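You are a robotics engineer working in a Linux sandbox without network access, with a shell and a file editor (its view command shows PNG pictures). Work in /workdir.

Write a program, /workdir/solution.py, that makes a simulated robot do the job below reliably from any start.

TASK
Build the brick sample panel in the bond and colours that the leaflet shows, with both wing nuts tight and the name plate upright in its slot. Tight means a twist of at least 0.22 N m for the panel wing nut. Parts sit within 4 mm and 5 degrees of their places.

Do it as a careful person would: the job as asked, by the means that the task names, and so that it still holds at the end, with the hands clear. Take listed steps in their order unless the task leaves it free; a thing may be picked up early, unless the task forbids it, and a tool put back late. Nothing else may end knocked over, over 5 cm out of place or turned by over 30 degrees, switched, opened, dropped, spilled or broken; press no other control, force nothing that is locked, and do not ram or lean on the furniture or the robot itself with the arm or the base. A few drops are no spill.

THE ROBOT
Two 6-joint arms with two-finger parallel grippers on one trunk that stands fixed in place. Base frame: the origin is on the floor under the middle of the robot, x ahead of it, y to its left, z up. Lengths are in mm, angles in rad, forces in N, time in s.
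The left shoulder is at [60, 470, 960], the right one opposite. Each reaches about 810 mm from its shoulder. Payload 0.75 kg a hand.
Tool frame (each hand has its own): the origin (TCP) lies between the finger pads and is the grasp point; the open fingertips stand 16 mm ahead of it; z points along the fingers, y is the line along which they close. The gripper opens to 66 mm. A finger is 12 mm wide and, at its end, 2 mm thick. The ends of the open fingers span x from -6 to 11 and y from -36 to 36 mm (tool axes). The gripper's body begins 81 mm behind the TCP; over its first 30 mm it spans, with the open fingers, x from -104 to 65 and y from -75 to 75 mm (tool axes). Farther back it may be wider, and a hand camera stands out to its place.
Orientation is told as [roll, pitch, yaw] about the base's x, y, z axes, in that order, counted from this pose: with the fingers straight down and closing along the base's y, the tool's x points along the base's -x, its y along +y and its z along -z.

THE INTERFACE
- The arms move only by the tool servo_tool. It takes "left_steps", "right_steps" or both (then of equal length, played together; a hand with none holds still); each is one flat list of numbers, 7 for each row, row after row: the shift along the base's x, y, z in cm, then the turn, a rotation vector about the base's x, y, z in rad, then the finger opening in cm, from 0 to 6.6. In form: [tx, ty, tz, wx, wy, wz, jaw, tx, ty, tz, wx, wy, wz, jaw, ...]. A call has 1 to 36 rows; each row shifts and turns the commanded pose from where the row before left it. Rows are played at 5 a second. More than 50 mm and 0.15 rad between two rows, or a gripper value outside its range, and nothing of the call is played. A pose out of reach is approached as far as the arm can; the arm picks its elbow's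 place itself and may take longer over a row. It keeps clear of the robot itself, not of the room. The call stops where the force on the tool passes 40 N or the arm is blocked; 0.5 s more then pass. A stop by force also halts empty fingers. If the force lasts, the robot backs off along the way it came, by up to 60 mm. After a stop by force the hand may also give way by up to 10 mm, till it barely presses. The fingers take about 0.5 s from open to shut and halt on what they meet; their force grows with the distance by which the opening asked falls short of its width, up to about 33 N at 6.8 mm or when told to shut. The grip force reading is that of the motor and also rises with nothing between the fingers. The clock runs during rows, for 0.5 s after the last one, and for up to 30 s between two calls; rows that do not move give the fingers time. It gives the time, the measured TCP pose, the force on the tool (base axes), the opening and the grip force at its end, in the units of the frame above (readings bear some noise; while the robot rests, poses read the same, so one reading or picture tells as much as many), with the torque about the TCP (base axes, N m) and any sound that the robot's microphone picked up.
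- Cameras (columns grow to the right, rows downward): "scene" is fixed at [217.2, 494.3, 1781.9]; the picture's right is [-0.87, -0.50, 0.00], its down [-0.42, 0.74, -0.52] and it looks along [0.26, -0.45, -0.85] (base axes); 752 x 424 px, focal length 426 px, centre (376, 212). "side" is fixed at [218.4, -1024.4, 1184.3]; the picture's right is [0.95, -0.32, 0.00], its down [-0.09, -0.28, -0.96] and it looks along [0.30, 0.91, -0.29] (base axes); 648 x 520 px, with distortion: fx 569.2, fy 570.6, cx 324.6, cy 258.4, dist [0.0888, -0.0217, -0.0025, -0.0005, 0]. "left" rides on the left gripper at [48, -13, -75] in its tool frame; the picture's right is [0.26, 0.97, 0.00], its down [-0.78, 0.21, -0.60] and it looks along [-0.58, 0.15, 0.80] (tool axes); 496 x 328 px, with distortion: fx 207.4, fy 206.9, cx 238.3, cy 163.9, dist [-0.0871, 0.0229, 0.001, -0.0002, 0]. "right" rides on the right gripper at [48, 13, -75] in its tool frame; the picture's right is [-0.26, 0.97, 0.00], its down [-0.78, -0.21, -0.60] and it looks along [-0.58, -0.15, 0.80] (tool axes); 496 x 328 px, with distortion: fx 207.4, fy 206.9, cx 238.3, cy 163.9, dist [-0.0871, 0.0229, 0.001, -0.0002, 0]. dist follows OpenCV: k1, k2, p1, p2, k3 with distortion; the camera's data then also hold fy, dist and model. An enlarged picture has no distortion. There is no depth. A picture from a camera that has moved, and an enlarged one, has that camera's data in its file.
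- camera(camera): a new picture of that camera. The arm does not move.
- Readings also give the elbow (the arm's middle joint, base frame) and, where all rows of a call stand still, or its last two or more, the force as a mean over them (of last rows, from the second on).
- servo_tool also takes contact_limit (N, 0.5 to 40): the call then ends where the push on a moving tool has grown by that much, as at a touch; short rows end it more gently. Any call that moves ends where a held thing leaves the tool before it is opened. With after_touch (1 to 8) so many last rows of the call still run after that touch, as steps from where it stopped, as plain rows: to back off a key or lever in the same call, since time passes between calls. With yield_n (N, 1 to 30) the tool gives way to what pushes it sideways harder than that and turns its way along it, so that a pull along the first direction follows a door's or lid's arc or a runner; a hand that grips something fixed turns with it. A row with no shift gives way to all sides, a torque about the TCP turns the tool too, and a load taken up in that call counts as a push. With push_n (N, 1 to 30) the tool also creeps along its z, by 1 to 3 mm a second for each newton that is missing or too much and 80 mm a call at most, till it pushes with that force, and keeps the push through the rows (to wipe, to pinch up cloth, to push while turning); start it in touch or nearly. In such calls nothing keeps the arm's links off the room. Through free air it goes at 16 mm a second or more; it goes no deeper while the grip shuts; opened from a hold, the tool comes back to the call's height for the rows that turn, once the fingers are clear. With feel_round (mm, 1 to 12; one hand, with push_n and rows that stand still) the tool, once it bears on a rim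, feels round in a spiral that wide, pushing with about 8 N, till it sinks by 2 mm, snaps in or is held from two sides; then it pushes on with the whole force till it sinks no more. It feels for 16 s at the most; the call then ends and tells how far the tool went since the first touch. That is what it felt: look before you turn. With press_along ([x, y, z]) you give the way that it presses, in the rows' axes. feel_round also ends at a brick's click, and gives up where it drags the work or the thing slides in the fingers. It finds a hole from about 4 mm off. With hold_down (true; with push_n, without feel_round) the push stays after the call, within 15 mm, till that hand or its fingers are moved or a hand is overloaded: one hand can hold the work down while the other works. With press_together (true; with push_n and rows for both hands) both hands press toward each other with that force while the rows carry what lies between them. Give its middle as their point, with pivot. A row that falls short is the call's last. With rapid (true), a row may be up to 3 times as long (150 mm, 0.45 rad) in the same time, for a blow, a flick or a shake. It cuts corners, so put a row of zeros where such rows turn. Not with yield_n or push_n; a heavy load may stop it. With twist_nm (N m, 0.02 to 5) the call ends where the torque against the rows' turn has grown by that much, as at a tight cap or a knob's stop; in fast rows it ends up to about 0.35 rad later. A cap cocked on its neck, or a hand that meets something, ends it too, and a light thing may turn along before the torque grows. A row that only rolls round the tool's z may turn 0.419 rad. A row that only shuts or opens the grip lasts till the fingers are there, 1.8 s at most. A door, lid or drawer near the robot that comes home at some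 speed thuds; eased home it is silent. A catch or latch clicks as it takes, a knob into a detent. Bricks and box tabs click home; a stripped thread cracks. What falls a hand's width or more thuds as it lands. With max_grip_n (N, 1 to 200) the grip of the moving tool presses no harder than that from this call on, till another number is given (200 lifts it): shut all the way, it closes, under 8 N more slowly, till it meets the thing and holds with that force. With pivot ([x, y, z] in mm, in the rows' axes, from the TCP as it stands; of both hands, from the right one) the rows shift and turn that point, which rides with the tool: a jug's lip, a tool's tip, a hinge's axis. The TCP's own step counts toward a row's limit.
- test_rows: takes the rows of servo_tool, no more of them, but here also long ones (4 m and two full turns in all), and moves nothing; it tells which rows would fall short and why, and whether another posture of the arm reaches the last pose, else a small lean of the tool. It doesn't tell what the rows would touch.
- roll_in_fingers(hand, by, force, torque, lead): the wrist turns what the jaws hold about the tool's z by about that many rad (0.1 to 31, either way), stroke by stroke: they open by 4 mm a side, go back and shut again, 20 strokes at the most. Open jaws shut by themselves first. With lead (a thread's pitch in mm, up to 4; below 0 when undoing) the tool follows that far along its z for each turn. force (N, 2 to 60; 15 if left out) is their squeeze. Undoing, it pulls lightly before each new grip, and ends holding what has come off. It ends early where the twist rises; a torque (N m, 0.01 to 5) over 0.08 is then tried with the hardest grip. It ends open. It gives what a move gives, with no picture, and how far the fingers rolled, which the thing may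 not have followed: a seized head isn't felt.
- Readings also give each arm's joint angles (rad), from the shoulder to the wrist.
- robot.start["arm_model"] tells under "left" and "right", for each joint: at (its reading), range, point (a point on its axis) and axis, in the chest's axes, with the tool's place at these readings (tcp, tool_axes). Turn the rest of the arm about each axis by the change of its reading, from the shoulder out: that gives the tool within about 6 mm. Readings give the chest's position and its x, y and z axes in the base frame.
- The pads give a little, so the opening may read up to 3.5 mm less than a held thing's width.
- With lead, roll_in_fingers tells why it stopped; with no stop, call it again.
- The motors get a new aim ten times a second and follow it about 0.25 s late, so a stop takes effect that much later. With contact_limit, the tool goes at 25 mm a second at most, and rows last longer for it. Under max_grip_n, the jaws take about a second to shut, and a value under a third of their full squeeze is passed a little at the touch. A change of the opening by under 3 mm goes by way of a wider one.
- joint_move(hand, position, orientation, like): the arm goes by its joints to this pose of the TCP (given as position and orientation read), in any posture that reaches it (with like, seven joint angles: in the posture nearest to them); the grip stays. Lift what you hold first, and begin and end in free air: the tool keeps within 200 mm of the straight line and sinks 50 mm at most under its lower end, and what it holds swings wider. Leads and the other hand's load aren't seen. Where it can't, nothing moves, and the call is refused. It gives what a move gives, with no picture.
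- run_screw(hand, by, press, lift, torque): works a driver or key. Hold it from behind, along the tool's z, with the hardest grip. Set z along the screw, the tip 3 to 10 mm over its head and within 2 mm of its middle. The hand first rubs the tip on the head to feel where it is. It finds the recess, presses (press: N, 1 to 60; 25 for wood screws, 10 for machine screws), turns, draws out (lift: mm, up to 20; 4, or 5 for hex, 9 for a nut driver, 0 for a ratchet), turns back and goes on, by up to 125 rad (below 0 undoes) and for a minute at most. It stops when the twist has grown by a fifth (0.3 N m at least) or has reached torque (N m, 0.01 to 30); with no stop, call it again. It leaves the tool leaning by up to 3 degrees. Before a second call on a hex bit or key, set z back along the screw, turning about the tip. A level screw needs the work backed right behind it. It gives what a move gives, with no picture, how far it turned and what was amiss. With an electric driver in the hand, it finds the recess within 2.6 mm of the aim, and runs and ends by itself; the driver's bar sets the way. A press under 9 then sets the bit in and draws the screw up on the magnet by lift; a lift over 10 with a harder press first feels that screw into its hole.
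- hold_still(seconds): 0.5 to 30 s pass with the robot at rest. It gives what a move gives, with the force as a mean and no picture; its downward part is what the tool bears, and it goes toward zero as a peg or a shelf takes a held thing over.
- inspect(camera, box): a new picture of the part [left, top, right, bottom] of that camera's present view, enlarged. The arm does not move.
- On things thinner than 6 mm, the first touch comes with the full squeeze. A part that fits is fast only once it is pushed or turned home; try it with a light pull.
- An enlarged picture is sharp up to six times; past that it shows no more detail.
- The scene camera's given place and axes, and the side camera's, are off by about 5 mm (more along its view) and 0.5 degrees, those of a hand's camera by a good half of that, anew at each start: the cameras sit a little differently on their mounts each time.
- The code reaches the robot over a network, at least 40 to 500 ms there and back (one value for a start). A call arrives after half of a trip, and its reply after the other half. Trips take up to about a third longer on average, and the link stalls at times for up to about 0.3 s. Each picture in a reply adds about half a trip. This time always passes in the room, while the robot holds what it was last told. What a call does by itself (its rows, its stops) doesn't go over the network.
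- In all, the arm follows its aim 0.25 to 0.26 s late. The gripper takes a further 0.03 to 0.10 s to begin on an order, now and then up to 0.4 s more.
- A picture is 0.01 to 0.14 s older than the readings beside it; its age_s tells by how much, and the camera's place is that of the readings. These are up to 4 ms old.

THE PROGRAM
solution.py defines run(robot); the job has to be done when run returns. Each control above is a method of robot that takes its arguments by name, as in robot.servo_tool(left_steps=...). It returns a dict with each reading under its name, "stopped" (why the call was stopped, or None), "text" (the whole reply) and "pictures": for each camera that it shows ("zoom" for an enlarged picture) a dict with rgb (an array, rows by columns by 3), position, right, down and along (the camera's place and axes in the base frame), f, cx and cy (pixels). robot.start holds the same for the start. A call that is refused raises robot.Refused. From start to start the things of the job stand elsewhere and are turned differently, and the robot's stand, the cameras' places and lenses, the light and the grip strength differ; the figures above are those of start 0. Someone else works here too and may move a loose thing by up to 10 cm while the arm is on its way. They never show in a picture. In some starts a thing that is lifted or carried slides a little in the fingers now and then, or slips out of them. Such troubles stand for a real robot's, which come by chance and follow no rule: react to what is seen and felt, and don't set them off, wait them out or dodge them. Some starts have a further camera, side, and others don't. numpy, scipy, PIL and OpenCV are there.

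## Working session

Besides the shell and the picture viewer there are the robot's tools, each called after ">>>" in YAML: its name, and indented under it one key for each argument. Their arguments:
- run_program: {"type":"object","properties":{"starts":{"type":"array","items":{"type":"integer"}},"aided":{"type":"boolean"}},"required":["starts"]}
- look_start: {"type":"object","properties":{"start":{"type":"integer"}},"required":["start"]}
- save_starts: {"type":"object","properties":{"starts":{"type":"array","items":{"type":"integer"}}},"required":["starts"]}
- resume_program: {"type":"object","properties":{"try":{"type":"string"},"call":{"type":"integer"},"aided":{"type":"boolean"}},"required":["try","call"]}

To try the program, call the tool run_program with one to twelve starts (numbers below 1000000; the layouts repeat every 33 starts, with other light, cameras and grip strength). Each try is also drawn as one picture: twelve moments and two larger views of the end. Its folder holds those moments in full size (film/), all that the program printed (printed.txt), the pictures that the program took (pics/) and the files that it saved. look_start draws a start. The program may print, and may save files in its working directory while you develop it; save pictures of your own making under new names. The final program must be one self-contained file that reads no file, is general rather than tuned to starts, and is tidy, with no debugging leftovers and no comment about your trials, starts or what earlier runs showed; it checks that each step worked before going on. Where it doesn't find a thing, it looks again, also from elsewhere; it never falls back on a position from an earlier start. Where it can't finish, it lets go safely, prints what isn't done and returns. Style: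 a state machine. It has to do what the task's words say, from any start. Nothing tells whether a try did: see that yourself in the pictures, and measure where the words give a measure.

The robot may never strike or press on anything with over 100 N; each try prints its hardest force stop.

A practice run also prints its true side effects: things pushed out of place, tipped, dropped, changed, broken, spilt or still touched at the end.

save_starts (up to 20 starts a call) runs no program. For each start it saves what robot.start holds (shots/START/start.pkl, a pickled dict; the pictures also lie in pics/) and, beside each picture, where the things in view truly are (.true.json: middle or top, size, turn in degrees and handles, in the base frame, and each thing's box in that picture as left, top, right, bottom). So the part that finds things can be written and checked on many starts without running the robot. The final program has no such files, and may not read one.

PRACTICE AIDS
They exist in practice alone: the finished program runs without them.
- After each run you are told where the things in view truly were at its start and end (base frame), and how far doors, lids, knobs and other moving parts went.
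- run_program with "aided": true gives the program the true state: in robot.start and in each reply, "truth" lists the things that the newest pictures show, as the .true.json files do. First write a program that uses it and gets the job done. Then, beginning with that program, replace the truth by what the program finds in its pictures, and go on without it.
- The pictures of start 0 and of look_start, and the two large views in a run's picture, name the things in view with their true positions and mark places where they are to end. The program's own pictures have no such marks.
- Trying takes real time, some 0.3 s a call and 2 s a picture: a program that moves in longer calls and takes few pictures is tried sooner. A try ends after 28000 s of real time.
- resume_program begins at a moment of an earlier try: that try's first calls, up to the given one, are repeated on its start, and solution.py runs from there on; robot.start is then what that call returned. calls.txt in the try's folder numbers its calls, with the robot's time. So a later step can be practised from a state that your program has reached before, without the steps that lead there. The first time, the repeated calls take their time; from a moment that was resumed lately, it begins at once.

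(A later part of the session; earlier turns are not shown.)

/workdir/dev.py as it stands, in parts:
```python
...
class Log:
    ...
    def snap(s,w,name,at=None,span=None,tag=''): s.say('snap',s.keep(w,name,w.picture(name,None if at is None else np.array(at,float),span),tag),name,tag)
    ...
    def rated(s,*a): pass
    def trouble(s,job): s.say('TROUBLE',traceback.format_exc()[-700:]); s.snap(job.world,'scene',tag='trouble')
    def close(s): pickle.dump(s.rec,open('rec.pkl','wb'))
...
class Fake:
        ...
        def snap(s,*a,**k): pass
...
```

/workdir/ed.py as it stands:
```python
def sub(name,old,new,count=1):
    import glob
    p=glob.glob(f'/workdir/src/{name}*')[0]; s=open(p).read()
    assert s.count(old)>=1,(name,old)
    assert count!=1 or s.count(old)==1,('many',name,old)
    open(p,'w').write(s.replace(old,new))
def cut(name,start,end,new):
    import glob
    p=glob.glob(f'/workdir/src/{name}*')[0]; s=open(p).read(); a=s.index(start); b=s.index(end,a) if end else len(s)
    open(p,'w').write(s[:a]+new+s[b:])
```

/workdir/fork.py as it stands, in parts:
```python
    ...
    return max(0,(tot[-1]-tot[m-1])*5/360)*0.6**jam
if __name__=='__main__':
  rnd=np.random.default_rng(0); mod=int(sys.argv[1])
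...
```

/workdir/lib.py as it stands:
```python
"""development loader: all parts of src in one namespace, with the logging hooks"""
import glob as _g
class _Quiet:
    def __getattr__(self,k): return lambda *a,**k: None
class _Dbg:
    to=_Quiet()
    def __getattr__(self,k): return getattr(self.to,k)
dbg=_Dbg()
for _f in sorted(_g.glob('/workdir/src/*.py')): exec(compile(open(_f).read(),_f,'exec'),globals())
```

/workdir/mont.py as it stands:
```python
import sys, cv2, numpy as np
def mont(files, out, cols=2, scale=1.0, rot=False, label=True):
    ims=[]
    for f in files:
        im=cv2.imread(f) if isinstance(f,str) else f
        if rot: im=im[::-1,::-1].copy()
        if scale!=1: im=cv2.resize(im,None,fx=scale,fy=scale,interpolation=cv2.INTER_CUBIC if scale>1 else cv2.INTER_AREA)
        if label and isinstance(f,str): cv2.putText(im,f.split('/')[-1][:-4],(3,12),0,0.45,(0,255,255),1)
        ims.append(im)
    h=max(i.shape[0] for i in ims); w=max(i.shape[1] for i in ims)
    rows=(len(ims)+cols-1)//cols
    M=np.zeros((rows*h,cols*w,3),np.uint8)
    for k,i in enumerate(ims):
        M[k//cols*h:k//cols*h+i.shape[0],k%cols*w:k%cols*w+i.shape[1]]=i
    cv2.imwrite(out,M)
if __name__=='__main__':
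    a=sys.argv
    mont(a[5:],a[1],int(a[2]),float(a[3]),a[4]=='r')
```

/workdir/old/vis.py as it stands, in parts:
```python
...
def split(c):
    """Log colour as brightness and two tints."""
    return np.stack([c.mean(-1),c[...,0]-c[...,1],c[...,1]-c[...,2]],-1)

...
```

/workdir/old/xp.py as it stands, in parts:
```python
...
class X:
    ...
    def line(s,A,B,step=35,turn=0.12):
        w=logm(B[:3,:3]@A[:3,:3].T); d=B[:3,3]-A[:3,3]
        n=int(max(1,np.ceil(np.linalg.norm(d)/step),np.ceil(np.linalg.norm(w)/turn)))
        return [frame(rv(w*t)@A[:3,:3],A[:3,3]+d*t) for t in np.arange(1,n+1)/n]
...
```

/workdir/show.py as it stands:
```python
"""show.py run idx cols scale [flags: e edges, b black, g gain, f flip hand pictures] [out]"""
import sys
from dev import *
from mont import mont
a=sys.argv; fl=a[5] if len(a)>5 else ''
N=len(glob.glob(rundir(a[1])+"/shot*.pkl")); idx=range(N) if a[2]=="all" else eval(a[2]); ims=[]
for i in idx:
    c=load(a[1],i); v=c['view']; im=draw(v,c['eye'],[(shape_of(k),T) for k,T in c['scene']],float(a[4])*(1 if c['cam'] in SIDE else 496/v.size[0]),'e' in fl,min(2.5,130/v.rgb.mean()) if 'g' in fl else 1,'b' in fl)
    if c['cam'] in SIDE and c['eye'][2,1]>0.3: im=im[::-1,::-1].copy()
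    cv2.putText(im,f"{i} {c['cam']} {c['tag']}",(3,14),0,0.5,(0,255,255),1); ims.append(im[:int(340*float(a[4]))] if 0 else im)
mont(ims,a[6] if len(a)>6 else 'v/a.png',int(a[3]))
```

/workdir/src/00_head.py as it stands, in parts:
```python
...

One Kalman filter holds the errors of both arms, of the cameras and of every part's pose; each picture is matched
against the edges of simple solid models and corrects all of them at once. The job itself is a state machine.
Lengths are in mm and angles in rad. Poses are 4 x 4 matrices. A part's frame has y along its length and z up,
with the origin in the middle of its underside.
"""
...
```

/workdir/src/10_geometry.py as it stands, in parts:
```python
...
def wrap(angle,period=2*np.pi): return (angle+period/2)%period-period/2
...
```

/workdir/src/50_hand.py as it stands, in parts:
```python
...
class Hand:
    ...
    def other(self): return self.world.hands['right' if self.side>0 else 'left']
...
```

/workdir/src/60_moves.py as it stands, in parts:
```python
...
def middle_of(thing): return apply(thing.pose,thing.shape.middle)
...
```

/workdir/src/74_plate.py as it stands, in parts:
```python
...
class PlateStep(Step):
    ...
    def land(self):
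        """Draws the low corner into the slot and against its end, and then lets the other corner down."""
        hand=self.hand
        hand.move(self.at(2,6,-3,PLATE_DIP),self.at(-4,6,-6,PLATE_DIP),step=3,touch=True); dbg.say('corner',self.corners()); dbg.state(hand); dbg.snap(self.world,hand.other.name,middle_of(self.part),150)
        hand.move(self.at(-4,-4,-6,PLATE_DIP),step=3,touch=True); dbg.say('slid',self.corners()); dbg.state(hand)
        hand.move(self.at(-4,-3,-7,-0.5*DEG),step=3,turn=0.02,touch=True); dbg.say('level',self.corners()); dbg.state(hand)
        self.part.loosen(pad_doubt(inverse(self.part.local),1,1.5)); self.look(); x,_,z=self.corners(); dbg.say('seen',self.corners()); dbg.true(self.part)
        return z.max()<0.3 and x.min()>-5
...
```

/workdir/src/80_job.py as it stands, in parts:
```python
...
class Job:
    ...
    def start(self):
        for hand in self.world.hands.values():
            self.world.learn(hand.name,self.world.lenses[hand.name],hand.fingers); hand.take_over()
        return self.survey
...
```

```bash
cd /workdir; cat > build.py <<'E'
"""src/*.py -> one formatted file without the logging hooks.  build.py [out]"""
import ast,glob,io,re,sys,textwrap,tokenize,collections
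W=120; P=ast._Precedence
class Strip(ast.NodeTransformer):
    def visit_Expr(s,n):
        v=n.value
        return None if isinstance(v,ast.Call) and isinstance(v.func,ast.Attribute) and getattr(v.func.value,'id','')=='dbg' else n
def names(n): return {ast.unparse(x) for x in ast.walk(n) if isinstance(x,(ast.Name,ast.Attribute))}
def split_assign(n):
    if isinstance(n,ast.Assign) and len(n.targets)==1 and isinstance(n.targets[0],ast.Tuple) and isinstance(n.value,ast.Tuple):
        T,V=n.targets[0].elts,n.value.elts
        if len(T)==len(V) and not any(isinstance(x,ast.Starred) for x in T+V) and all(isinstance(t,ast.Name) or len(T)<3 or not any(isinstance(c,ast.Call) for v in V for c in ast.walk(v)) for t in T):
            if all(isinstance(t,ast.Name) or not any(isinstance(c,ast.Call) for v in V[i+1:] for c in ast.walk(v)) for i,t in enumerate(T)) and not any(ast.unparse(t) in names(v) for i,t in enumerate(T) for v in V[i+1:]):
                return [ast.copy_location(ast.Assign([t],v),n) for t,v in zip(T,V)]
    return [n]
def tidy(node,depth=0):
    for field in ('body','orelse','finalbody','handlers'):
        body=getattr(node,field,None)
        if isinstance(body,list):
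            new=[]
            for n in body:
                tidy(n,depth+1); new+=split_assign(n) if isinstance(n,ast.Assign) and (depth==0 or len(ast.unparse(n))+4*depth>96) else [n]
            setattr(node,field,new)
class U(ast._Unparser):
    def visit_Return(s,n):
        if n.value: s.set_precedence(P.TUPLE,n.value)
        super().visit_Return(n)
    def visit_Assign(s,n):
        if isinstance(n.targets[0],ast.Tuple): s.set_precedence(P.TUPLE,n.value)
        super().visit_Assign(n)
    def visit_Call(s,n):
        if len(n.args)==1 and isinstance(n.args[0],ast.GeneratorExp) and not n.keywords:
            s.set_precedence(P.ATOM,n.func); s.traverse(n.func); s.traverse(n.args[0])
        else: super().visit_Call(n)
    def visit_BoolOp(s,n):
        op=s.boolops[n.op.__class__.__name__]; pr=s.boolop_precedence[op]
        with s.require_parens(pr,n):
            def one(v): s.set_precedence(P.NOT,v); s.traverse(v)
            s.interleave(lambda:s.write(f' {op} '),one,n.values)
def tokens(text):
    out=[]; skip=0
    for t in tokenize.generate_tokens(io.StringIO('('+text+')').readline):
        if t.type==tokenize.FSTRING_START:
            skip+=1
            if skip==1: a=t.start[1]-1
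        elif t.type==tokenize.FSTRING_END:
            skip-=1
            if skip==0: out.append(('str',a,t.end[1]-1))
        elif not skip and t.string.strip(): out.append((t.string,t.start[1]-1,t.end[1]-1))
    return out[1:-1]
def scan(text):
    """top-level break points by priority, and top-level bracket pairs"""
    d=0; breaks=collections.defaultdict(list); pairs=[]; toks=tokens(text); comp=False; lam=False; loop=False
    for i,(t,a,b) in enumerate(toks):
        if t in '([{' :
            if d==0: o=a
            d+=1
        elif t in ')]}':
            d-=1
            if d==0: pairs.append((o,a))
        elif d==0:
            spaced=text[a-1:a]==' ' and text[b:b+1]==' '
            if t=='lambda': lam=True
            elif t==':' and lam: lam=False
            elif lam: pass
            elif t=='for': comp=loop=True; breaks[0].append(a)
            elif t=='in' and loop: loop=False
            elif t=='if' and comp: breaks[0].append(a)
            elif t==',' and not loop: breaks[1].append(b)
            elif t=='else': breaks[2].append(a)
            elif t=='if': breaks[2.5].append(a)
            elif t=='or': breaks[3].append(a)
            elif t=='and': breaks[4].append(a)
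            elif t in ('<','>','<=','>=','==','!=') : breaks[5].append(a)
            elif t in ('|','&') and spaced: breaks[6].append(a)
            elif t in ('+','-') and spaced: breaks[7].append(a)
            elif t in ('*','/','@') and spaced: breaks[8].append(a)
    return breaks,pairs
def packed(text,ind):
    """the inside of a bracket"""
    if ind+len(text)<=W: return [' '*ind+text]
    breaks,_=scan(text.rstrip(','))
    if not breaks: return opened(text,ind)
    cuts=[0]+breaks[min(breaks)]+[len(text)]; lines=[]; cur=''
    for a,b in zip(cuts,cuts[1:]):
        if cur and ind+len((cur+text[a:b]).strip())>W: lines.append(cur.strip()); cur=''
        cur+=text[a:b]
    lines.append(cur.strip())
    return sum(([' '*ind+l] if ind+len(l)<=W else packed(l,ind) if len(lines)>1 and scan(l.rstrip(','))[0] and not l.startswith(('for ','if ','else ','or ','and ')) else opened(l,ind) for l in lines),[])
def opened(text,ind):
    _,pairs=scan(text); best=None
    for a,b in pairs:
        if b>a+1 and ind+a+1<=W and ind+len(text)-b<=W:
            lines=[' '*ind+text[:a+1]]+packed(text[a+1:b],ind+4)+[' '*ind+text[b:]]; key=(max(map(len,lines))>W,len(lines),a-b)
            if best is None or key<best[0]: best=key,lines
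    return best[1] if best else [' '*ind+text]
def fold(line):
    if len(line)<=W: return [line]
    text=line.lstrip(); ind=len(line)-len(text)
    if text.startswith('"""'): return textwrap.wrap(text,W,initial_indent=' '*ind,subsequent_indent=' '*ind)
    options=[opened(text,ind)]; m=re.match(r'(return|if|elif|while) ',text); start=m.end() if m else None
    if start is None:
        d=0
        for t,a,b in tokens(text):
            d+=(t in '([{')-(t in ')]}')
            if d==0 and t in ('=','+=','-=','&=','*='): start=b+1
    if start and not text.startswith(('def ','for ')):
        tail=':' if text.endswith(':') else ''; body=text[start:len(text)-len(tail)]; breaks=scan(body)[0]
        if breaks: options.insert(0 if min(breaks)<5 else 1,[' '*ind+text[:start]+'(']+packed(body,ind+4)+[' '*ind+')'+tail])
    return min(options,key=lambda lines:(max(map(len,lines))>W,len(lines)-1.5*(lines is options[0])))
def build():
    out=[]; whole=[]
    for f in sorted(glob.glob('/workdir/src/*.py')):
        src=open(f).read(); tree=Strip().visit(ast.parse(src)); tidy(tree); whole+=tree.body
        head=' '.join(l[2:] for l in src.split('\n') if l.startswith('# ')); last=None
        if head: out+=['','']+textwrap.wrap(head,W,initial_indent='# ',subsequent_indent='# ')+['']
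        for n in tree.body:
            big=isinstance(n,(ast.FunctionDef,ast.ClassDef))
            if isinstance(n,ast.Expr): out+=src[:src.index('"""',3)+3].split('\n')+['']; continue
            if big or last: out+=['','']
            if isinstance(n,ast.Import) and n.names[0].name=='cv2': out.append('')
            lines=U().visit(n).strip('\n').split('\n'); nested=[]
            for i,l in enumerate(lines):
                ind=len(l)-len(l.lstrip())
                if l and nested and ind<=nested[-1]:
                    while nested and ind<=nested[-1]: nested.pop()
                    if out[-1]: out.append('')
                if l.lstrip().startswith('def '): nested.append(ind)
                if not l and lines[i-1].endswith(':'): continue
                out+=fold(l)
            last=big
    text=re.sub(r'\n{4,}','\n\n\n','\n'.join(out))+'\n'
    def plain(t):
        for n in ast.walk(t):
            if isinstance(n,ast.Expr) and isinstance(n.value,ast.Constant): n.value.value=' '.join(n.value.value.split())
        return ast.dump(t)
    assert plain(ast.parse(text))==plain(ast.Module(whole,[])),'changed'
    assert 'dbg' not in text
    tree=ast.parse(text); used=collections.Counter(n.id if isinstance(n,ast.Name) else n.attr for n in ast.walk(tree) if isinstance(n,(ast.Name,ast.Attribute)) and isinstance(n.ctx,ast.Load))
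    for n in ast.walk(tree):
        if isinstance(n,(ast.FunctionDef,ast.ClassDef)) and not used[n.name] and n.name[:2]!='__': print('unused',n.name)
        if isinstance(n,(ast.Name,ast.Attribute)) and isinstance(n.ctx,ast.Store) and not used[k:=getattr(n,'id',None) or n.attr] and k!='_': print('unused',k)
        if isinstance(n,ast.FunctionDef):
            load={x.id for x in ast.walk(n) if isinstance(x,ast.Name) and isinstance(x.ctx,ast.Load)}
            for k in {x.id for x in ast.walk(n) if isinstance(x,ast.Name) and isinstance(x.ctx,ast.Store)}|{a.arg for a in n.args.args}:
                if k not in load|{'_','self'}: print('unused in',n.name,k)
    print(len(text.split('\n')),'lines; too long:',[i+1 for i,l in enumerate(text.split('\n')) if len(l)>W])
    return text
if __name__=='__main__': open(sys.argv[1] if len(sys.argv)>1 else '/workdir/clean.py','w').write(build())
E
python3 - <<'E'
from ed import *
import re
p='/workdir/src/74_plate.py'; s=open(p).read(); s=s.replace("; dbg.snap(self.world,hand.other.name,middle_of(self.part),150)",""); open(p,'w').write(s)
sub('00','''One Kalman filter holds the errors of both arms, of the cameras and of every part's pose; each picture is matched
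against the edges of simple solid models and corrects all of them at once. The job itself is a state machine.
Lengths are in mm and angles in rad. Poses are 4 x 4 matrices. A part's frame has y along its length and z up,
with the origin in the middle of its underside.''','''One Kalman filter holds the errors of both arms, of the cameras and of every part's pose; each picture is matched
against the edges of simple solid models and corrects all of them at once. The job itself is the state machine Job.
Lengths are in mm and angles in rad. Poses are 4 x 4 matrices. A part's frame has y along its length and z up,
with the origin in the middle of its underside.''')
E
sed -i "s/; s.snap(job.world,'scene',tag='trouble')//" dev.py; python3 build.py && sed -n '1,60p;1500,1700p' clean.py
```

```text
unused tilt_of
3047 lines; too long: []
"""Builds the brick sample panel: four courses of slips between joint rails, the name plate and two wing nuts.

One Kalman filter holds the errors of both arms, of the cameras and of every part's pose; each picture is matched
against the edges of simple solid models and corrects all of them at once. The job itself is the state machine Job.
Lengths are in mm and angles in rad. Poses are 4 x 4 matrices. A part's frame has y along its length and z up,
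with the origin in the middle of its underside.
"""

import collections
import functools
import itertools
import math

import cv2
import numpy as np
from scipy.ndimage import gaussian_filter1d
from scipy.optimize import differential_evolution
from scipy.sparse.csgraph import dijkstra
from scipy.spatial import ConvexHull
from scipy.spatial.distance import cdist
from scipy.spatial.transform import Rotation


# Geometry and the arms' kinematics

DEG = np.pi / 180
EX, EY, EZ = np.eye(3)
SIDE = {'left': 1, 'right': -1}
DOWN = np.diag([-1.0, 1.0, -1.0])
FLANGE = np.array([[0.0, 0.0, 1.0], [0.0, 1.0, 0.0], [-1.0, 0.0, 0.0]])
UPPER_ARM = np.hypot(60, 300)
UPPER_ARM_SKEW = np.arctan2(60, 300)
FOREARM = 300.0
WRIST_TO_TCP = 200.0
JOINT_LOW = {1: np.array([-3.0, -1.75, 0.5, -2.95, 0.17, -2.95]), -1: np.array([-3.0, -1.75, 0.5, -2.95, -1.75, -2.95])}
JOINT_HIGH = {1: np.array([3.0, 1.19, 3.0, 2.95, 2.1, 2.95]), -1: np.array([3.0, 1.19, 3.0, 2.95, -0.17, 2.95])}


def rx(a):
    c, s = math.cos(a), math.sin(a)
    return np.array([[1.0, 0, 0], [0, c, -s], [0, s, c]])


def ry(a):
    c, s = math.cos(a), math.sin(a)
    return np.array([[c, 0, s], [0, 1, 0], [-s, 0, c]])


def rz(a):
    c, s = math.cos(a), math.sin(a)
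    return np.array([[c, -s, 0], [s, c, 0], [0, 0, 1]])


def rotation(vector):
    return cv2.Rodrigues(np.array(vector, float))[0]


def rotation_vector(R):
    return Rotation.from_matrix(R).as_rotvec()


# Poses and looks that the skills share


def pointing(azimuth, lean, roll=0.0):
    """The tool's axes when it leans from straight down toward an azimuth; without roll it closes level, its camera
    below."""
    return rz(azimuth) @ ry(-lean) @ DOWN @ rz(roll)


def tool_with(R, local, point):
    """The tool pose with axes R that has this point of the tool's frame at a point of the base frame."""
    return frame(R, point - R @ np.array(local, float))


def back(T, distance):
    return T @ frame(p=-distance * EZ)


FINGERTIP = np.array([(TIP_X0 + TIP_X1) / 2, 0, TIP_Z])


def shows(hand, T, points):
    """How badly a shut hand at tool pose T sees these points: the share that is hidden or near the picture's rim."""
    lens, eye = hand.world.lenses[hand.name], T @ hand.camera.local
    around = (np.reshape(points, (-1, 1, 3)) + np.vstack([10 * np.eye(3), -10 * np.eye(3)])).reshape(-1, 3)
    rays = around - eye[:3, 3]
    scene = [(finger.shape, T) for finger in hand.fingers] + [(body.shape, body.pose) for body in hand.world.things]
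    hidden = cast(scene, eye[:3, 3], rays)[0] < 1 - 40 / norm(rays)
    return np.mean(hidden | ~lens.inside(lens.project(eye, around), 20))


def viewpoint(hand, points, wish, keep_off):
    """A clear tool pose with the camera near the place wish and with a free view of these points."""
    random, options, rated, room = np.random.default_rng(2), [], [], hand.clearance(0)
    for _ in range(600):
        eye = wish + random.normal(0, random.uniform(5, 60), 3)
        sight = unit(np.reshape(points, (-1, 3)).mean(0) - eye)
        R = pointing(
            np.arctan2(sight[1], sight[0]) + random.normal(0, 0.5), np.arccos(-sight[2]) + random.normal(0, 0.5),
            random.normal(0, 0.5) + random.choice([0, 1.57, -1.57])
        )
        T = tool_with(R, hand.camera.local[:3, 3], eye)
        q = hand.joints_for(T) if R @ hand.camera.local[:3, 2] @ sight > 0.8 else None
        if q is not None:
            options.append(
                (norm(eye - wish) / 50 + 0.5 * np.abs(q - hand.q).max() + 2 * max(0, 0.35 - q[4]), len(options), T, q)
            )
    for cost, _, T, q in sorted(options):
        if rated and cost > min(rated)[0]:
            break
        cost += 6 * shows(hand, T, points)
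        if (not rated or cost < min(rated)[0]) and room(q) > 25 and not in_the_way(hand, keep_off, q):
            rated.append((cost, len(rated), T))
    if not rated:
        raise Trouble(f'the {hand.name} hand finds no place to look from')
    return min(rated)[2]


def azimuth_to(hand, point):
    d = point - shoulder(hand.side)
    return np.arctan2(d[1], d[0])


def middle_of(thing):
    return apply(thing.pose, thing.shape.middle)


def home(hand):
    return frame(
        pointing(-0.5 * hand.side, 0.3, -hand.side * np.pi / 2 + 0.5 * hand.side), [330, 350 * hand.side, 1030]
    )


def parked(hand):
    """A pose in which the arm hides none of the table from the scene camera."""
    return frame(pointing(-0.8 * hand.side, 1.0, 0.6 * hand.side), [185, 170 * hand.side, 1035])


def at_home(hand):
    return norm(hand.pose[:3, 3] - home(hand)[:3, 3]) < 20


def in_the_way(hand, postures, q=None):
    own = hand.filling()(hand.q if q is None else q)
    return any(room_between(own, balls) < 30 for balls in postures)


def room_needed(hand, poses, bare=False):
    return [hand.filling(None, bare)(q) for q in map(hand.joints_for, poses) if q is not None]


def make_room(hand, poses):
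    """Sends the other hand home if it is near these poses."""
    if in_the_way(hand.other, room_needed(hand, poses)):
        hand.other.travel(home(hand.other))


def watch(hand, points, wish, keep_off):
    """Brings a hand's camera near the place wish, with a free view of these points, unless it is as good as there."""
    if (
        norm(hand.camera.pose[:3, 3] - wish) > 100 or hand.jaw or shows(hand, hand.pose, points) > 0.15
        or in_the_way(hand, keep_off)
    ):
        hand.travel(viewpoint(hand, points, wish, keep_off), 0)


# Finding the things of the job, at the start and whenever one is not where it was

STOCK = collections.Counter(('base', 'leaflet', 'plate', 'nut', 'nut') + ('rail',) * len(COURSES) + sum(COURSES, ()))


def missing(world):
    return STOCK - collections.Counter(thing.kind for thing in world.things)


def family(kind):
    return kind.split()[0]


def hue_due(kind):
    return dict(
        base='grey', leaflet='grey', rail='grey', plate='yellow', nut='yellow'
    ).get(family(kind), kind.split()[-1])


def resting_poses(kind, fallen):
    """The poses in which a thing may rest on the table, as at the base frame's origin."""
    high = shape_of(kind).high
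    most = 0.6 if kind in ('base', 'leaflet') else np.pi / 2
    rests = [np.eye(4)] * (kind != 'plate') + [frame(ry(np.pi / 2), high[0] * EZ)] * (
        fallen and family(kind) in ('full', 'half', 'plate')
    )
    return [
        place(0, 0, TABLE_Z, yaw) @ rest for rest in rests
        for yaw in np.linspace(-most, most, int(2 * most * high[1] / 4.5) + 1, endpoint=False)
    ]


def within(thing, point, axes=slice(3)):
    at = apply(inverse(thing.pose), point)
    return ((at > thing.shape.low) & (at < thing.shape.high))[axes].all()


def has_room(world, shape, pose):
    """Whether a model in this pose would be on the table and hardly reach into the known things."""
    middle = apply(pose, shape.middle)
    spared = [thing for thing in world.things if thing.kind in ('table', 'holder')]
    if not within(world.table, pose[:3, 3], slice(2)):
        return False
    if not len(shape.balls):
        return True
    if any(within(thing, middle) for thing in world.things if thing not in spared):
        return False
    planes = world.obstacles(spared)
    outside = (planes[:, :, :3] @ apply(pose, shape.balls[:, :3]).T + planes[:, :, 3:]).max(1)
    return (shape.balls[:, 3] - outside).max() < 6


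def spot(world, name, view, fallen):
    """Searches a picture for the things that are missing, the large ones first, and adds those that it shows."""
    eye = world.cameras[name].pose
    grid = apply(world.table.pose, np.mgrid[-360:260:20, -600:601:20, 0:1].reshape(3, -1).T)
    grid = grid[view.inside(view.project(eye, grid)) & ((grid - eye[:3, 3]) @ eye[:3, 2] > 0), :2]
    found = []
    if len(grid) < 20:
        return
    search = Search(view, eye, grid.min(0), grid.max(0))

    def rate(model, pose):
        scene = world.scene() + [(shape_of(model), pose)]
        hue = hue_of(view, eye, scene, len(scene) - 1) if has_room(world, *scene[-1]) else None
        kind = next((kind for kind in missing(world) if family(kind) == family(model) and hue_due(kind) == hue), None)
        if kind is None:
            return 0, None, pose
        scene[-1] = (shape_of(kind if ' ' in kind else model), pose)
        score, match, pose = agreement(view, eye, scene, len(scene) - 1, lying(2, 120 / shape_of(model).high[1], pose))
        return score * (match > 0.3), kind, pose

    for model in ('base', 'leaflet', 'rail', 'full buff', 'half buff', 'plate in holder', 'plate', 'nut'):
        def wanted():
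            return family(model) in map(family, missing(world))

        poses = resting_poses(model, fallen)
        rated = (
            [rate(model, pose) for pose in search.candidates(shape_of(model), poses, 80)] if wanted() and poses else []
        )
        while wanted():
            rated = sorted((entry for entry in rated if entry[0] > 2), key=lambda entry: -entry[0])
            if not rated:
                break
            score, kind, pose = rate(model, rated.pop(0)[2])
            if score <= 2:
                continue
            if rated and score < 0.9 * rated[0][0]:
                rated.append((score, kind, pose))
                continue
            score, kind, pose = max(
                (rate(model, slid) for slid in slides(pose, min(100, 0.6 * shape_of(model).high[1]))),
                key=lambda entry: entry[0]
            )
```

```bash
cd /workdir; sed -i '/^def tilt_of/d' src/10_geometry.py; echo "def tilt_of(T): return np.arccos(np.clip(T[2,2],-1,1))" >> lib.py; python3 build.py; ls runs/051_start21 | grep -v 'shot\|state'; head -c 1500 runs/051_start21/calls.txt; ls runs/051_start21/pics | head; ls runs/051_start21/pics | wc -l; cat runs/051_start21/pics/$(ls runs/051_start21/pics | grep json | sed -n 30p); df -h /workdir | tail -1; du -sh runs
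```

```text
3043 lines; too long: []
calls.txt
film
film.png
log.txt
pics
printed.txt
rec.pkl
solution.py
1 1.1 s joint_move
2 2.2 s joint_move
3 6.6 s servo_tool
4 10.8 s servo_tool
5 11.2 s inspect
6 11.6 s inspect
7 12.1 s inspect
8 12.7 s inspect
9 48.0 s servo_tool
10 48.4 s camera
11 56.8 s servo_tool
12 57.1 s camera
13 68.9 s servo_tool
14 69.2 s camera
15 80.7 s servo_tool
16 81.1 s camera
17 85.6 s servo_tool
18 86.0 s camera
19 88.0 s servo_tool
20 88.4 s camera
21 90.2 s servo_tool
22 91.4 s servo_tool
23 93.2 s servo_tool
24 97.7 s servo_tool
25 101.3 s servo_tool
26 102.6 s hold_still
27 103.0 s inspect
28 103.8 s camera
29 105.7 s servo_tool
30 106.9 s servo_tool
31 109.1 s servo_tool
32 109.4 s inspect
33 110.2 s camera
34 113.0 s servo_tool
35 115.2 s servo_tool
36 117.3 s servo_tool
37 118.9 s servo_tool
38 119.3 s inspect
39 120.1 s camera
40 126.0 s servo_tool
41 126.3 s camera
42 128.3 s servo_tool
43 128.6 s camera
44 130.2 s servo_tool
45 131.7 s servo_tool
46 133.0 s servo_tool
47 134.6 s servo_tool
48 135.9 s servo_tool
49 137.1 s servo_tool
50 138.9 s servo_tool
51 143.8 s servo_tool
52 147.6 s servo_tool
53 149.0 s hold_still
54 149.3 s inspect
55 150.1 s camera
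56 151.8 s servo_tool
57 153.1 s servo_tool
58 154.9 s servo_tool
59 155.3 s camera
60 157.3 s servo_tool
61 157.7 s inspect
62 158.4 s camera
63 161.1 s servo_tool
64 162.5 s servo_tool
65 164.6 s servo_tool
66 166.7 s servo_tool
67 168.3 s servo_tool
68 168.7 s inspect
69 169.5 s camera
70 170.2 s inspect
71 175.6 s servo_tool
72 175.9 s camera
73 177.7 s servo_tool
74 178.0 s camera
75 179.5 000_left.json
000_left.png
000_right.json
000_right.png
000_scene.json
000_scene.png
000_side.json
000_side.png
006_zoom.json
006_zoom.png
568
{"position": [79.2, 785.8, 1521.0], "right": [-0.8321, -0.5546, 0.0], "down": [-0.3425, 0.5139, -0.7865], "along": [0.4362, -0.6545, -0.6175], "f": 1138.1, "cx": 383.8, "cy": 258.5, "age_s": 0.026}/dev/vda        252G  4.5G   77G   6% /
3.0G	runs
```

>>> run_program:
  starts: [22]

```text
start 22: the program ran to its end; ended at 1894 s after 816 calls; force stops 1, the hardest at 40 N; side effects: none; picture: runs/052_start22/film.png
truly, at the start (base frame, mm): brick slip middle [364.0, 371.0, 768.0], turned -99.0 degrees; brick slip middle [434.0, -375.0, 768.0], turned -90.0 degrees; joint rail middle [337.0, -18.0, 746.0], turned -89.0 degrees; half brick slip middle [518.0, 303.0, 768.0], turned -79.0 degrees; brick slip middle [393.0, -385.0, 768.0], turned -88.0 degrees; half brick slip middle [588.0, 284.0, 768.0], turned -85.0 degrees; joint rail middle [399.0, -11.0, 746.0], turned -91.0 degrees; brick slip middle [459.0, 354.0, 768.0], turned -92.0 degrees; brick slip middle [486.0, -384.0, 768.0], turned -91.0 degrees; joint rail middle [458.0, -22.0, 746.0], turned -87.0 degrees; half brick slip middle [539.0, -322.0, 768.0], turned -93.0 degrees; brick slip middle [415.0, 345.0, 768.0], turned -90.0 degrees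; half brick slip middle [601.0, -312.0, 768.0], turned -75.0 degrees; joint rail middle [525.0, -13.0, 746.0], turned -89.0 degrees; name plate middle [640.0, 325.0, 768.0], turned -90.0 degrees; panel wing nut middle [570.0, -419.0, 751.0], turned -119.0 degrees
truly, at the end (base frame, mm): brick slip middle [620.0, 93.0, 782.0], turned -90.0 degrees; brick slip middle [620.0, -113.0, 908.0], turned -90.0 degrees; joint rail middle [620.0, -10.0, 814.0], turned -90.0 degrees; half brick slip middle [620.0, -164.0, 845.0], turned -90.0 degrees; brick slip middle [621.0, -9.0, 845.0], turned -90.0 degrees; half brick slip middle [620.0, 144.0, 845.0], turned -90.0 degrees; joint rail middle [620.0, -11.0, 877.0], turned -90.0 degrees; brick slip middle [620.0, 93.0, 908.0], turned -90.0 degrees; brick slip middle [620.0, -113.0, 782.0], turned -90.0 degrees; joint rail middle [620.0, -11.0, 940.0], turned -90.0 degrees; half brick slip middle [620.0, 144.0, 971.0], turned -89.0 degrees; brick slip middle [621.0, -10.0, 971.0], turned -90.0 degrees; half brick slip middle [620.0, -164.0, 971.0], turned -90.0 degrees; joint rail middle [620.0, -11.0, 1003.0], turned -90.0 degrees; name plate middle [572.0, -11.0, 768.0], turned -90.0 degrees; panel wing nut middle [620.0, -219.0, 1017.0], turned -179.0 degrees
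Trouble: the plate is not where it was
```

```bash
cd /workdir; ./ov 052 | cut -c1-170; grep -E "holes|STATE fit the rail" runs/052*/log.txt | cut -c1-100
```

```text
35:#16 72s missing {}
37:#16 72s STATE fetch the full brown slip 1 of course 1
40:#16 72s pick full brown left [358.3 376.8 740.0] z [0.0 -0.2 -1.0] skew 0.0
58:#34 112s landed [-10.7 -10.1 -101.8 101.2 -1.4 -1.5] 0 4 11
63:#39 118s rel [0.1 -0.6 0.3] [-0.1 -1.0 0.1] 0.72
64:#39 118s MARK  real 206s
66:#39 118s STATE fetch the full brown slip 2 of course 1
69:#39 118s pick full brown right [479.3 -380.1 740.0] z [0.0 0.2 -1.0] skew 0.0
89:#60 160s landed [-6.9 -8.1 -101.1 101.9 -0.4 1.1] 0 4 11
90:#61 162s landed [-9.5 -9.7 -100.9 102.1 0.5 2.1] 0 4 12.2
95:#66 168s rel [-0.1 0.0 0.4] [0.0 -0.2 0.1] 0.71
96:#66 168s MARK  real 282s
98:#66 168s STATE review the rail on course 1
100:#67 168s review 0.78 None
102:#67 168s STATE fetch the rail on course 1
103:#67 168s pick rail left [332.6 -15.5 740.0] z [0.0 -0.5 -0.9] skew 0.0
145:#123 272s rel [0.5 -0.0 -0.9] [-0.3 -0.3 0.0] 0.6
146:#123 272s MARK  real 462s
148:#123 272s STATE fetch the half red slip 1 of course 2
151:#123 272s pick half red left [585.0 287.3 739.9] z [0.0 0.0 -1.0] skew 0.0
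169:#144 315s landed [-10.0 -9.3 -49.7 51.8 -0.8 -1.0] 0 4 11
174:#149 321s rel [-0.0 0.2 -0.5] [-0.0 -0.9 0.0] 0.73
175:#149 321s MARK  real 534s
177:#149 321s STATE fetch the full buff slip 2 of course 2
180:#149 321s pick full buff right [388.8 -380.3 740.1] z [0.0 0.5 -0.9] skew 0.0
198:#169 367s landed [-8.4 -6.2 -101.4 101.6 -1.1 0.4] 0 4 11
199:#170 369s landed [-9.0 -7.5 -101.7 101.3 -1.6 -0.2] 0 4 12.2
200:#171 370s landed [-10.2 -9.2 -102.0 101.0 -1.0 -0.3] 0 4 13.4
205:#176 377s rel [0.6 -1.1 0.1] [0.1 -0.3 0.2] 0.57
206:#176 377s MARK  real 616s
208:#176 377s STATE fetch the half red slip 3 of course 2
211:#176 377s pick half red left [514.9 306.1 740.0] z [0.0 0.0 -1.0] skew 0.0
224:#195 415s pick half red right [351.4 -1.0 740.0] z [0.0 0.0 -1.0] skew 0.0
244:#217 454s landed [-9.7 -10.1 -49.6 51.9 -0.8 -0.1] 0 4 11
249:#222 460s rel [-0.6 1.3 0.0] [-0.0 0.3 0.1] 0.66
250:#222 460s MARK  real 733s
252:#222 460s STATE review the rail on course 2
254:#223 460s review 0.78 0.59 0.66
256:#223 460s STATE fetch the rail on course 2
257:#223 460s pick rail left [395.9 -7.9 739.8] z [0.0 -0.5 -0.9] skew 0.0
294:#273 548s rel [0.3 -0.1 0.2] [-0.2 -0.6 -0.0] 0.59
295:#273 548s MARK  real 880s
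297:#273 548s STATE fetch the full brown slip 1 of course 3
300:#273 548s pick full brown left [455.9 358.1 740.0] z [0.0 -0.3 -0.9] skew 0.0
318:#295 593s landed [-10.4 -10.1 -102.1 100.9 -0.4 -2.2] 0 4 11
323:#300 600s rel [-0.3 0.1 -0.3] [-0.0 -0.8 0.2] 0.7
324:#300 600s MARK  real 955s
326:#300 600s STATE fetch the full brown slip 2 of course 3
329:#300 600s pick full brown right [430.7 -370.4 740.0] z [0.0 0.3 -0.9] skew 0.0
349:#320 641s landed [-9.9 -11.4 -102.0 101.0 -0.4 0.4] 0 4 11
354:#325 648s rel [-0.3 0.1 0.0] [0.1 -0.5 0.1] 0.72
355:#325 648s MARK  real 1032s
357:#325 648s STATE review the rail on course 3
359:#326 648s review 0.76 None
361:#326 648s STATE fetch the rail on course 3
362:#326 648s pick rail left [455.7 -18.8 739.6] z [0.0 -0.5 -0.9] skew 0.0
399:#375 734s rel [0.4 -0.9 0.1] [-0.2 -0.6 -0.0] 0.6
400:#375 734s MARK  real 1179s
402:#375 734s STATE fetch the half buff slip 1 of course 4
405:#375 734s pick half buff right [536.4 -317.7 740.0] z [0.0 0.0 -1.0] skew 0.0
418:#392 771s pick half buff left [403.7 -0.4 740.0] z [0.0 -0.5 -0.9] skew 0.0
436:#411 806s landed [-9.7 -9.6 -51.1 50.4 2.1 0.9] 0 4 11
441:#416 813s rel [0.2 0.3 1.0] [0.1 -0.9 0.2] 0.59
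442:#416 813s MARK  real 1295s
444:#416 813s STATE fetch the full red slip 2 of course 4
447:#416 813s pick full red left [412.1 348.4 739.8] z [0.0 0.0 -1.0] skew 0.0
460:#439 857s pick full red right [404.6 0.7 740.0] z [0.0 0.8 -0.6] skew 0.0
478:#457 891s landed [-6.9 -4.7 -100.3 102.7 -0.5 1.7] 0 4 11
479:#458 893s landed [-8.9 -8.0 -100.8 102.2 -0.7 1.0] 0 4 12.2
480:#459 895s landed [-10.2 -9.2 -101.7 101.3 0.5 0.9] 0 4 13.4
485:#464 901s rel [0.9 -0.3 1.0] [0.0 -0.8 -0.0] 0.75
486:#464 901s MARK  real 1431s
488:#464 901s STATE fetch the half buff slip 3 of course 4
491:#464 901s pick half buff right [597.7 -307.7 739.7] z [0.0 0.5 -0.9] skew 0.0
511:#486 944s landed [-9.9 -10.3 -50.1 51.3 1.1 2.0] 0 4 11
516:#491 950s rel [0.0 0.1 1.6] [-0.0 -1.2 0.0] 0.56
517:#491 950s MARK  real 1511s
519:#491 950s STATE review the rail on course 4
521:#492 950s review 0.48 0.59 None
523:#492 950s STATE fetch the rail on course 4
527:#496 961s pick DRAW left 30 25.0
529:#500 965s RELOCATED 1 [55.2 70.6 68.1 51.2 5.2 -8.0 -6.0]
534:#500 965s pick rail left [498.3 -8.9 740.3] z [0.0 -0.5 -0.9] skew 0.0
571:#550 1052s rel [0.3 -0.4 0.8] [0.1 -1.3 -0.0] 0.75
572:#550 1052s MARK  real 1686s
574:#550 1052s STATE fetch the name plate
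575:#550 1052s pick plate left [637.7 328.9 745.2] z [0.0 -0.5 -0.9] skew 0.0
579:#552 1060s TROUBLE    pick_from_holder(giver,plate); spot=frame(ry(-15*DEG),(450,0,850)); shown=room_needed(giver,[spot@inverse(plate.local)],True)
581:  File "/workdir/src/74_plate.py", line 11, in pick_from_holder
582:    return pick(hand,plate,grip,[plate.pose[:3,:3]@[-(14+z)*np.tan(lean),0,z] for z in (2,18)])
583:  File "/workdir/src/65_handling.py", line 65, in pick
588:lib.Trouble: the plate is not where it was
590:#552 1060s STATE recover the name plate
596:#558 1071s missing {}
598:#558 1071s STATE fetch the name plate
599:#558 1071s pick plate left [637.2 329.1 745.0] z [0.0 -0.5 -0.9] skew 0.0
641:#604 1162s rel [0.0 -0.7 0.8] [0.2 -0.9 0.3] 0.54
642:#604 1162s MARK  real 1857s
644:#604 1162s STATE fetch the right wing nut
645:#604 1162s pick nut right [567.5 -415.0 739.5] z [0.7 0.0 -0.7] skew 0.0
733:#691 1492s TEXT ['stopped in row 12 (right hand): the torque grew by the amount asked; the commanded pose is now the measured one']
747:#704 1521s MARK  real 2395s
749:#704 1521s STATE fetch the left wing nut
750:#704 1521s pick nut left [501.8 424.7 740.0] z [0.7 0.0 -0.7] skew 0.0
832:#789 1833s TEXT ['stopped in row 15 (left hand): the force on the tool passed its limit at 40 N (the readings are from after the stop); the commanded pose is now the 
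834:#793 1840s RELOCATED 6 [-0.7 -1.0 -0.4 -1.4 -0.1 3.4 4.1 1.1 -0.8 -1.3 -1.3 -0.8]
848:#802 1864s TEXT ['stopped in row 9 (left hand): the torque grew by the amount asked; the commanded pose is now the measured one']
861:#814 1889s MARK  real 2966s
863:#814 1889s STATE finish []
#94 216s STATE fit the rail on course 1
#100 230s holes [4.8 -2.5 28.3 3.3 -2.4 37.2]
#105 236s holes [-0.5 0.5 6.1 -0.2 0.8 22.0]
#110 244s holes [1.1 0.3 -3.0 0.0 0.4 6.6]
#112 251s holes [-0.7 -0.2 -3.9 -0.2 -0.1 4.9]
#115 253s holes [-0.2 -0.4 -16.4 -1.9 -0.1 -0.7]
#118 261s holes [0.4 -0.5 -18.6 0.1 -0.5 -18.3]
#250 508s STATE fit the rail on course 2
#255 520s holes [2.2 -3.2 27.2 0.3 -3.0 37.7]
#260 527s holes [-2.6 1.4 2.6 0.2 1.8 19.4]
#265 535s holes [0.8 -0.1 -8.4 1.5 0.3 9.6]
#268 538s holes [-0.1 -0.0 -14.6 0.5 0.0 -8.7]
#352 696s STATE fit the rail on course 3
#357 708s holes [-0.5 -1.4 29.5 -1.8 -1.3 40.1]
#362 714s holes [-1.3 0.6 6.9 -0.0 0.9 23.0]
#367 722s holes [-0.1 0.2 -7.7 0.7 0.5 7.8]
#370 725s holes [-1.2 -0.1 -13.0 -0.6 -0.0 -8.2]
#527 1014s STATE fit the rail on course 4
#532 1027s holes [-0.4 -1.4 31.9 2.2 -1.3 41.0]
#537 1033s holes [0.7 -0.6 2.9 0.2 -0.3 19.9]
#542 1041s holes [-0.1 0.1 -7.8 0.1 0.5 9.8]
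#545 1044s holes [0.3 0.7 -4.9 -0.1 0.7 -5.5]
```

View /workdir/runs/052_start22/film.png

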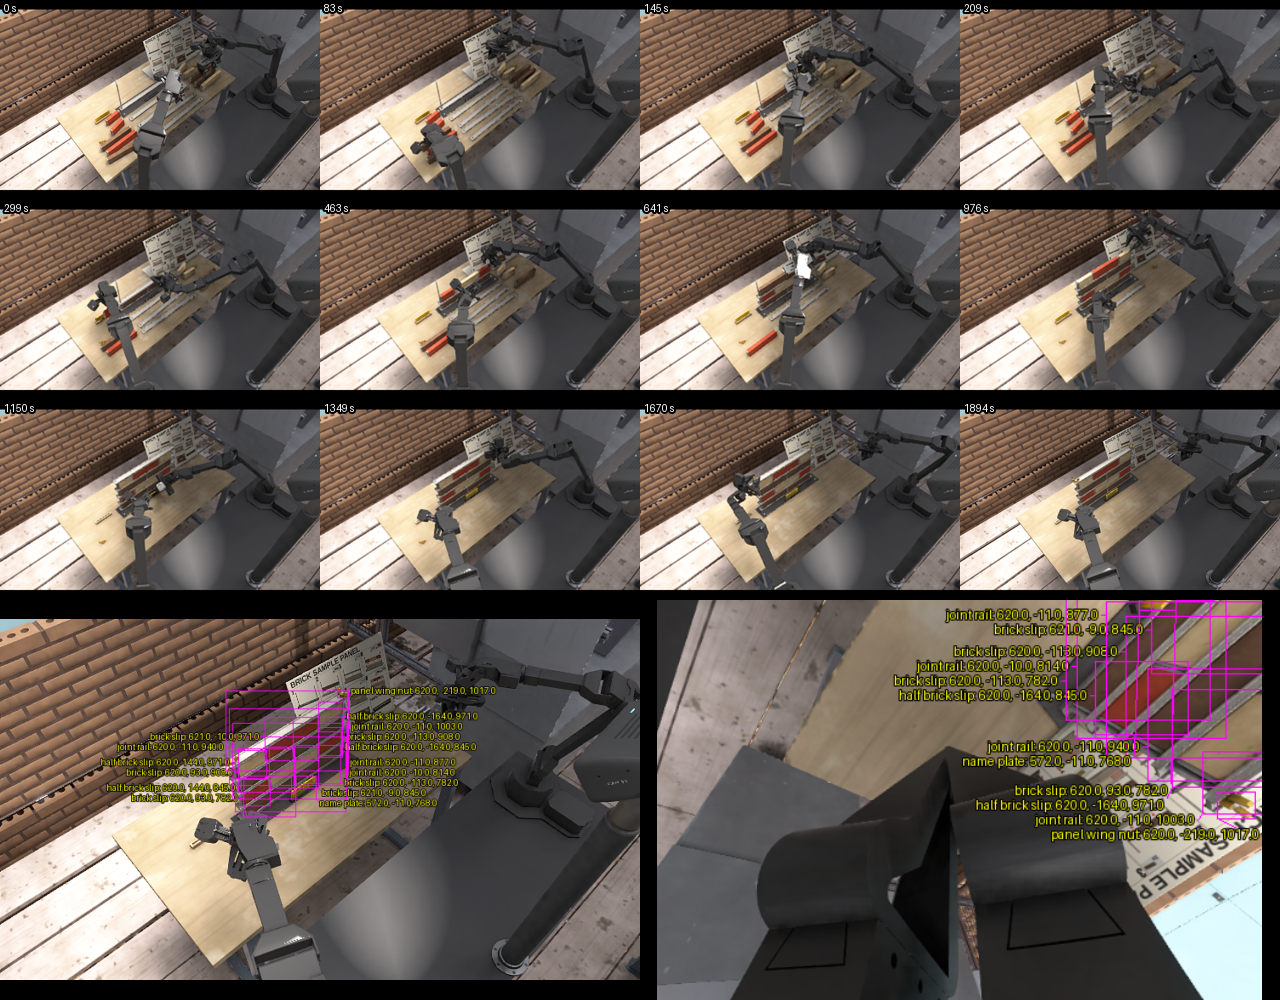

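```bash
cd /workdir; sed -n '574,579p;596,604p' runs/052*/log.txt | cut -c1-200; sed -n '725,747p;820,862p' runs/052*/log.txt | grep -v ' look ' | sed -E 's/ q \[[^]]*\]//; s/the commanded pose is now the measured one//; s/\(the readings.*stop\)//' | cut -c1-220; grep -n "look" runs/052*/log.txt | sed -n '/^57[5-9]/p;/^60[0-4]/p' | cut -c1-60
```

```text
#550 1052s STATE fetch the name plate
#550 1052s pick plate left [637.7 328.9 745.2] z [0.0 -0.5 -0.9] skew 0.0
#552 1060s look 189 left q0.38 n77 x1.6 hand[-0.1 -0.1 -0.1][-0.0 0.0 -0.1]
#552 1060s located plate [2.3]
#552 1060s confirm 0.23 buff
#552 1060s TROUBLE    pick_from_holder(giver,plate); spot=frame(ry(-15*DEG),(450,0,850)); shown=room_needed(giver,[spot@inverse(plate.local)],True)
#558 1071s missing {}
#558 1071s STATE choose the name plate
#558 1071s STATE fetch the name plate
#558 1071s pick plate left [637.2 329.1 745.0] z [0.0 -0.5 -0.9] skew 0.0
#560 1089s look 192 left q0.47 n78 x1.3 hand[-0.9 0.0 -0.4][0.0 0.2 -0.2]
#560 1089s located plate [5.7]
#560 1089s confirm 0.57 buff
#560 1089s seen plate est [638.2 328.9 768.0] yaw -0.0 tilt 0.5
#562 1092s look 193 left q0.45 n84 x2.1 hand[-0.1 -0.2 0.2][-0.0 0.0 -0.0]
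#686 1470s end at -46 None right [621.3 -216.2 1032.4] F [-3.7 -3.9 0.4] M [-0.02 -0.02 0.21] gap 3.1 17.6
#687 1474s start 44.65 44.3 False [0.6 -0.8 -1.2] [0.0 -4.0 -13.0]
#688 1480s end at -46 None right [624.0 -218.6 1031.9] F [4.6 -1.0 -1.6] M [0.00 -0.07 0.24] gap 34.4 30.4
#690 1484s located nut [1.8]
#690 1484s height 0.48 lag -0.25 0.18
#690 1484s  nut est [617.9 -214.0 1017.4] yaw -21.3 tilt 0.0
#690 1484s start 45.15 44.01 True [-0.2 -0.4 0.5] [-2.0 -2.0 -13.0]
#691 1492s TEXT ['stopped in row 12 (right hand): the torque grew by the amount asked; ']
#693 1495s end at -17 stopped in row 12 (right hand): the torque grew by the amount asked;  right [624.6 -213.2 1033.3] F [3.0 0.7 -3.8] M [0.05 -0.03 0.08] gap 3.4 13.9
#695 1498s located nut [4.5]
#695 1498s height 0.37 lag 0.68 0.45
#695 1498s  nut est [617.9 -214.0 1017.3] yaw -81.7 tilt 0.0
#697 1505s tighten -16 -16 0.185 right [621.2 -214.1 1034.7] F [-3.7 -2.8 1.2] M [0.00 -0.14 0.13] gap 3.1 33.3
#698 1508s at -24 right [621.2 -214.1 1034.9] F [-0.5 -2.3 1.7] M [-0.03 0.01 0.47] gap 3.8 17.3
#699 1509s at -32 right [621.6 -215.0 1034.7] F [-1.0 -2.5 2.6] M [-0.04 0.09 0.55] gap 3.8 17.8
#701 1511s located nut [5.5]
#701 1511s height 0.15 lag 6.88 0.55
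#701 1511s  nut est [618.2 -214.1 1017.0] yaw -90.6 tilt 0.0
#704 1521s STATE check the right wing nut
#704 1521s MARK  real 2395s
#777 1772s end at -45 None left [617.7 199.8 1033.5] F [-7.0 0.6 1.5] M [0.02 0.08 0.19] gap 35.8 32.7
#778 1776s start 44.86 44.71 True [0.4 -0.3 -0.2] [3.0 3.0 -14.0]
#779 1783s end at -45 None left [618.0 198.6 1032.8] F [-4.2 -0.1 -0.4] M [-0.08 -0.01 0.14] gap 3.3 17.1
#780 1787s start 45.04 44.61 False [0.7 -0.2 0.6] [2.0 0.0 -11.0]
#781 1792s end at -45 None left [618.3 199.5 1032.6] F [-7.2 0.2 0.0] M [-0.09 -0.03 0.15] gap 35.4 32.7
#782 1796s start 45.03 44.56 True [1.1 2.1 -1.2] [0.0 0.0 -9.0]
#783 1803s end at -45 None left [617.7 197.6 1032.3] F [-1.1 -2.6 -1.2] M [0.10 -0.02 0.12] gap 2.9 16.6
#784 1807s start 45.04 44.55 False [-0.3 -0.6 0.6] [3.0 2.0 -10.0]
#785 1812s end at -45 None left [617.5 200.2 1034.4] F [-8.4 2.5 1.2] M [-0.04 0.12 0.20] gap 36.0 32.6
#786 1816s start 44.88 44.61 True [-0.2 -1.1 0.4] [3.0 -2.0 -10.0]
#787 1824s end at -45 None left [618.4 199.5 1032.7] F [-4.8 0.2 0.8] M [-0.01 0.08 0.28] gap 4.0 16.9
#788 1828s start 45.29 44.62 False [0.2 -0.5 -0.5] [3.0 2.0 -9.0]
#789 1833s TEXT ['stopped in row 15 (left hand): the force on the tool passed its limit at 40 N ; ']
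#791 1836s end at -34 stopped in row 15 (left hand): the force on the tool passed its limit at 40 N ;  left [620.7 191.6 1033.2] F [3.3 -1.9 -0.2] M [0.03 0.06 0.13] gap 2.7 32.9
#793 1840s RELOCATED 6 [-0.7 -1.0 -0.4 -1.4 -0.1 3.4 4.1 1.1 -0.8 -1.3 -1.3 -0.8]
#793 1840s located nut [5.2]
#793 1840s height -0.16 lag 87.02 0.52
#793 1840s  nut est [617.2 202.8 1017.2] yaw 27.1 tilt 0.0
#795 1848s tighten -37 -37 0.16 left [617.7 199.3 1032.0] F [-2.9 -0.3 -0.4] M [0.04 -0.02 -0.11] gap 3.0 16.6
#796 1850s at -43 left [618.4 200.0 1033.7] F [-1.1 -1.7 0.8] M [0.04 0.00 0.25] gap 3.0 17.6
#797 1852s at -49 left [617.9 199.9 1032.2] F [0.6 -2.5 0.3] M [0.03 0.02 0.29] gap 3.1 17.4
#798 1853s at -55 left [618.1 200.0 1033.0] F [-2.8 -1.1 0.7] M [-0.08 -0.02 0.26] gap 3.1 17.8
#800 1855s located nut [4.0]
#800 1855s height 0.09 lag 3.93 0.4
#800 1855s  nut est [617.0 202.7 1017.5] yaw 13.2 tilt 0.1
#801 1860s start 38.7 38.79 False [0.3 -0.7 2.9] [-1.0 0.0 -9.0]
#802 1864s TEXT ['stopped in row 9 (left hand): the torque grew by the amount asked; ']
#804 1867s end at -1 stopped in row 9 (left hand): the torque grew by the amount asked;  left [620.5 201.1 1033.9] F [-2.3 1.0 -1.8] M [-0.06 -0.01 0.02] gap 35.2 31.9
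#806 1870s located nut [4.2]
#806 1870s height -0.15 lag 5.36 0.42
#806 1870s  nut est [617.2 202.6 1017.3] yaw -21.7 tilt 0.1
#808 1875s tighten 94 55 0.16 left [618.7 206.0 1031.5] F [-3.3 2.0 2.2] M [-0.04 0.00 0.44] gap 20.6 15.5
#809 1878s at 48 left [620.9 206.8 1032.1] F [2.1 -4.2 -2.3] M [0.03 0.03 0.76] gap 25.1 18.1
#811 1879s located nut [4.5]
#811 1879s height -0.28 lag 2.23 0.45
#811 1879s  nut est [617.3 202.7 1017.2] yaw -26.5 tilt 0.0
#814 1889s STATE check the left wing nut
#814 1889s MARK  real 2966s
#814 1889s STATE choose []
576:#552 1060s look 189 left q0.38 n77 x1.6 hand[-0.1 -0.1 -
600:#560 1089s look 192 left q0.47 n78 x1.3 hand[-0.9 0.0 -0
604:#562 1092s look 193 left q0.45 n84 x2.1 hand[-0.1 -0.2 0
```

```bash
cd /workdir; python3 show.py 052 "[189,192,190,191]" 2 1.7 e; python3 - <<'E'
import re,collections
L=open('/workdir/runs/052_start22/calls.txt').read().split('\n')
c=collections.Counter(); t=collections.Counter(); last=0
for l in L:
    if l:
        n,s,_,k=l.split()[:4]; c[k]+=1; t[k]+=float(s)-last; last=float(s)
print(c,t)
E
```

```text
Counter({'servo_tool': 534, 'camera': 147, 'inspect': 97, 'hold_still': 30, 'joint_move': 8}) Counter({'servo_tool': 1671.4000000000005, 'camera': 104.5999999999996, 'inspect': 62.199999999999704, 'hold_still': 45.50000000000023, 'joint_move': 10.199999999999818})
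```

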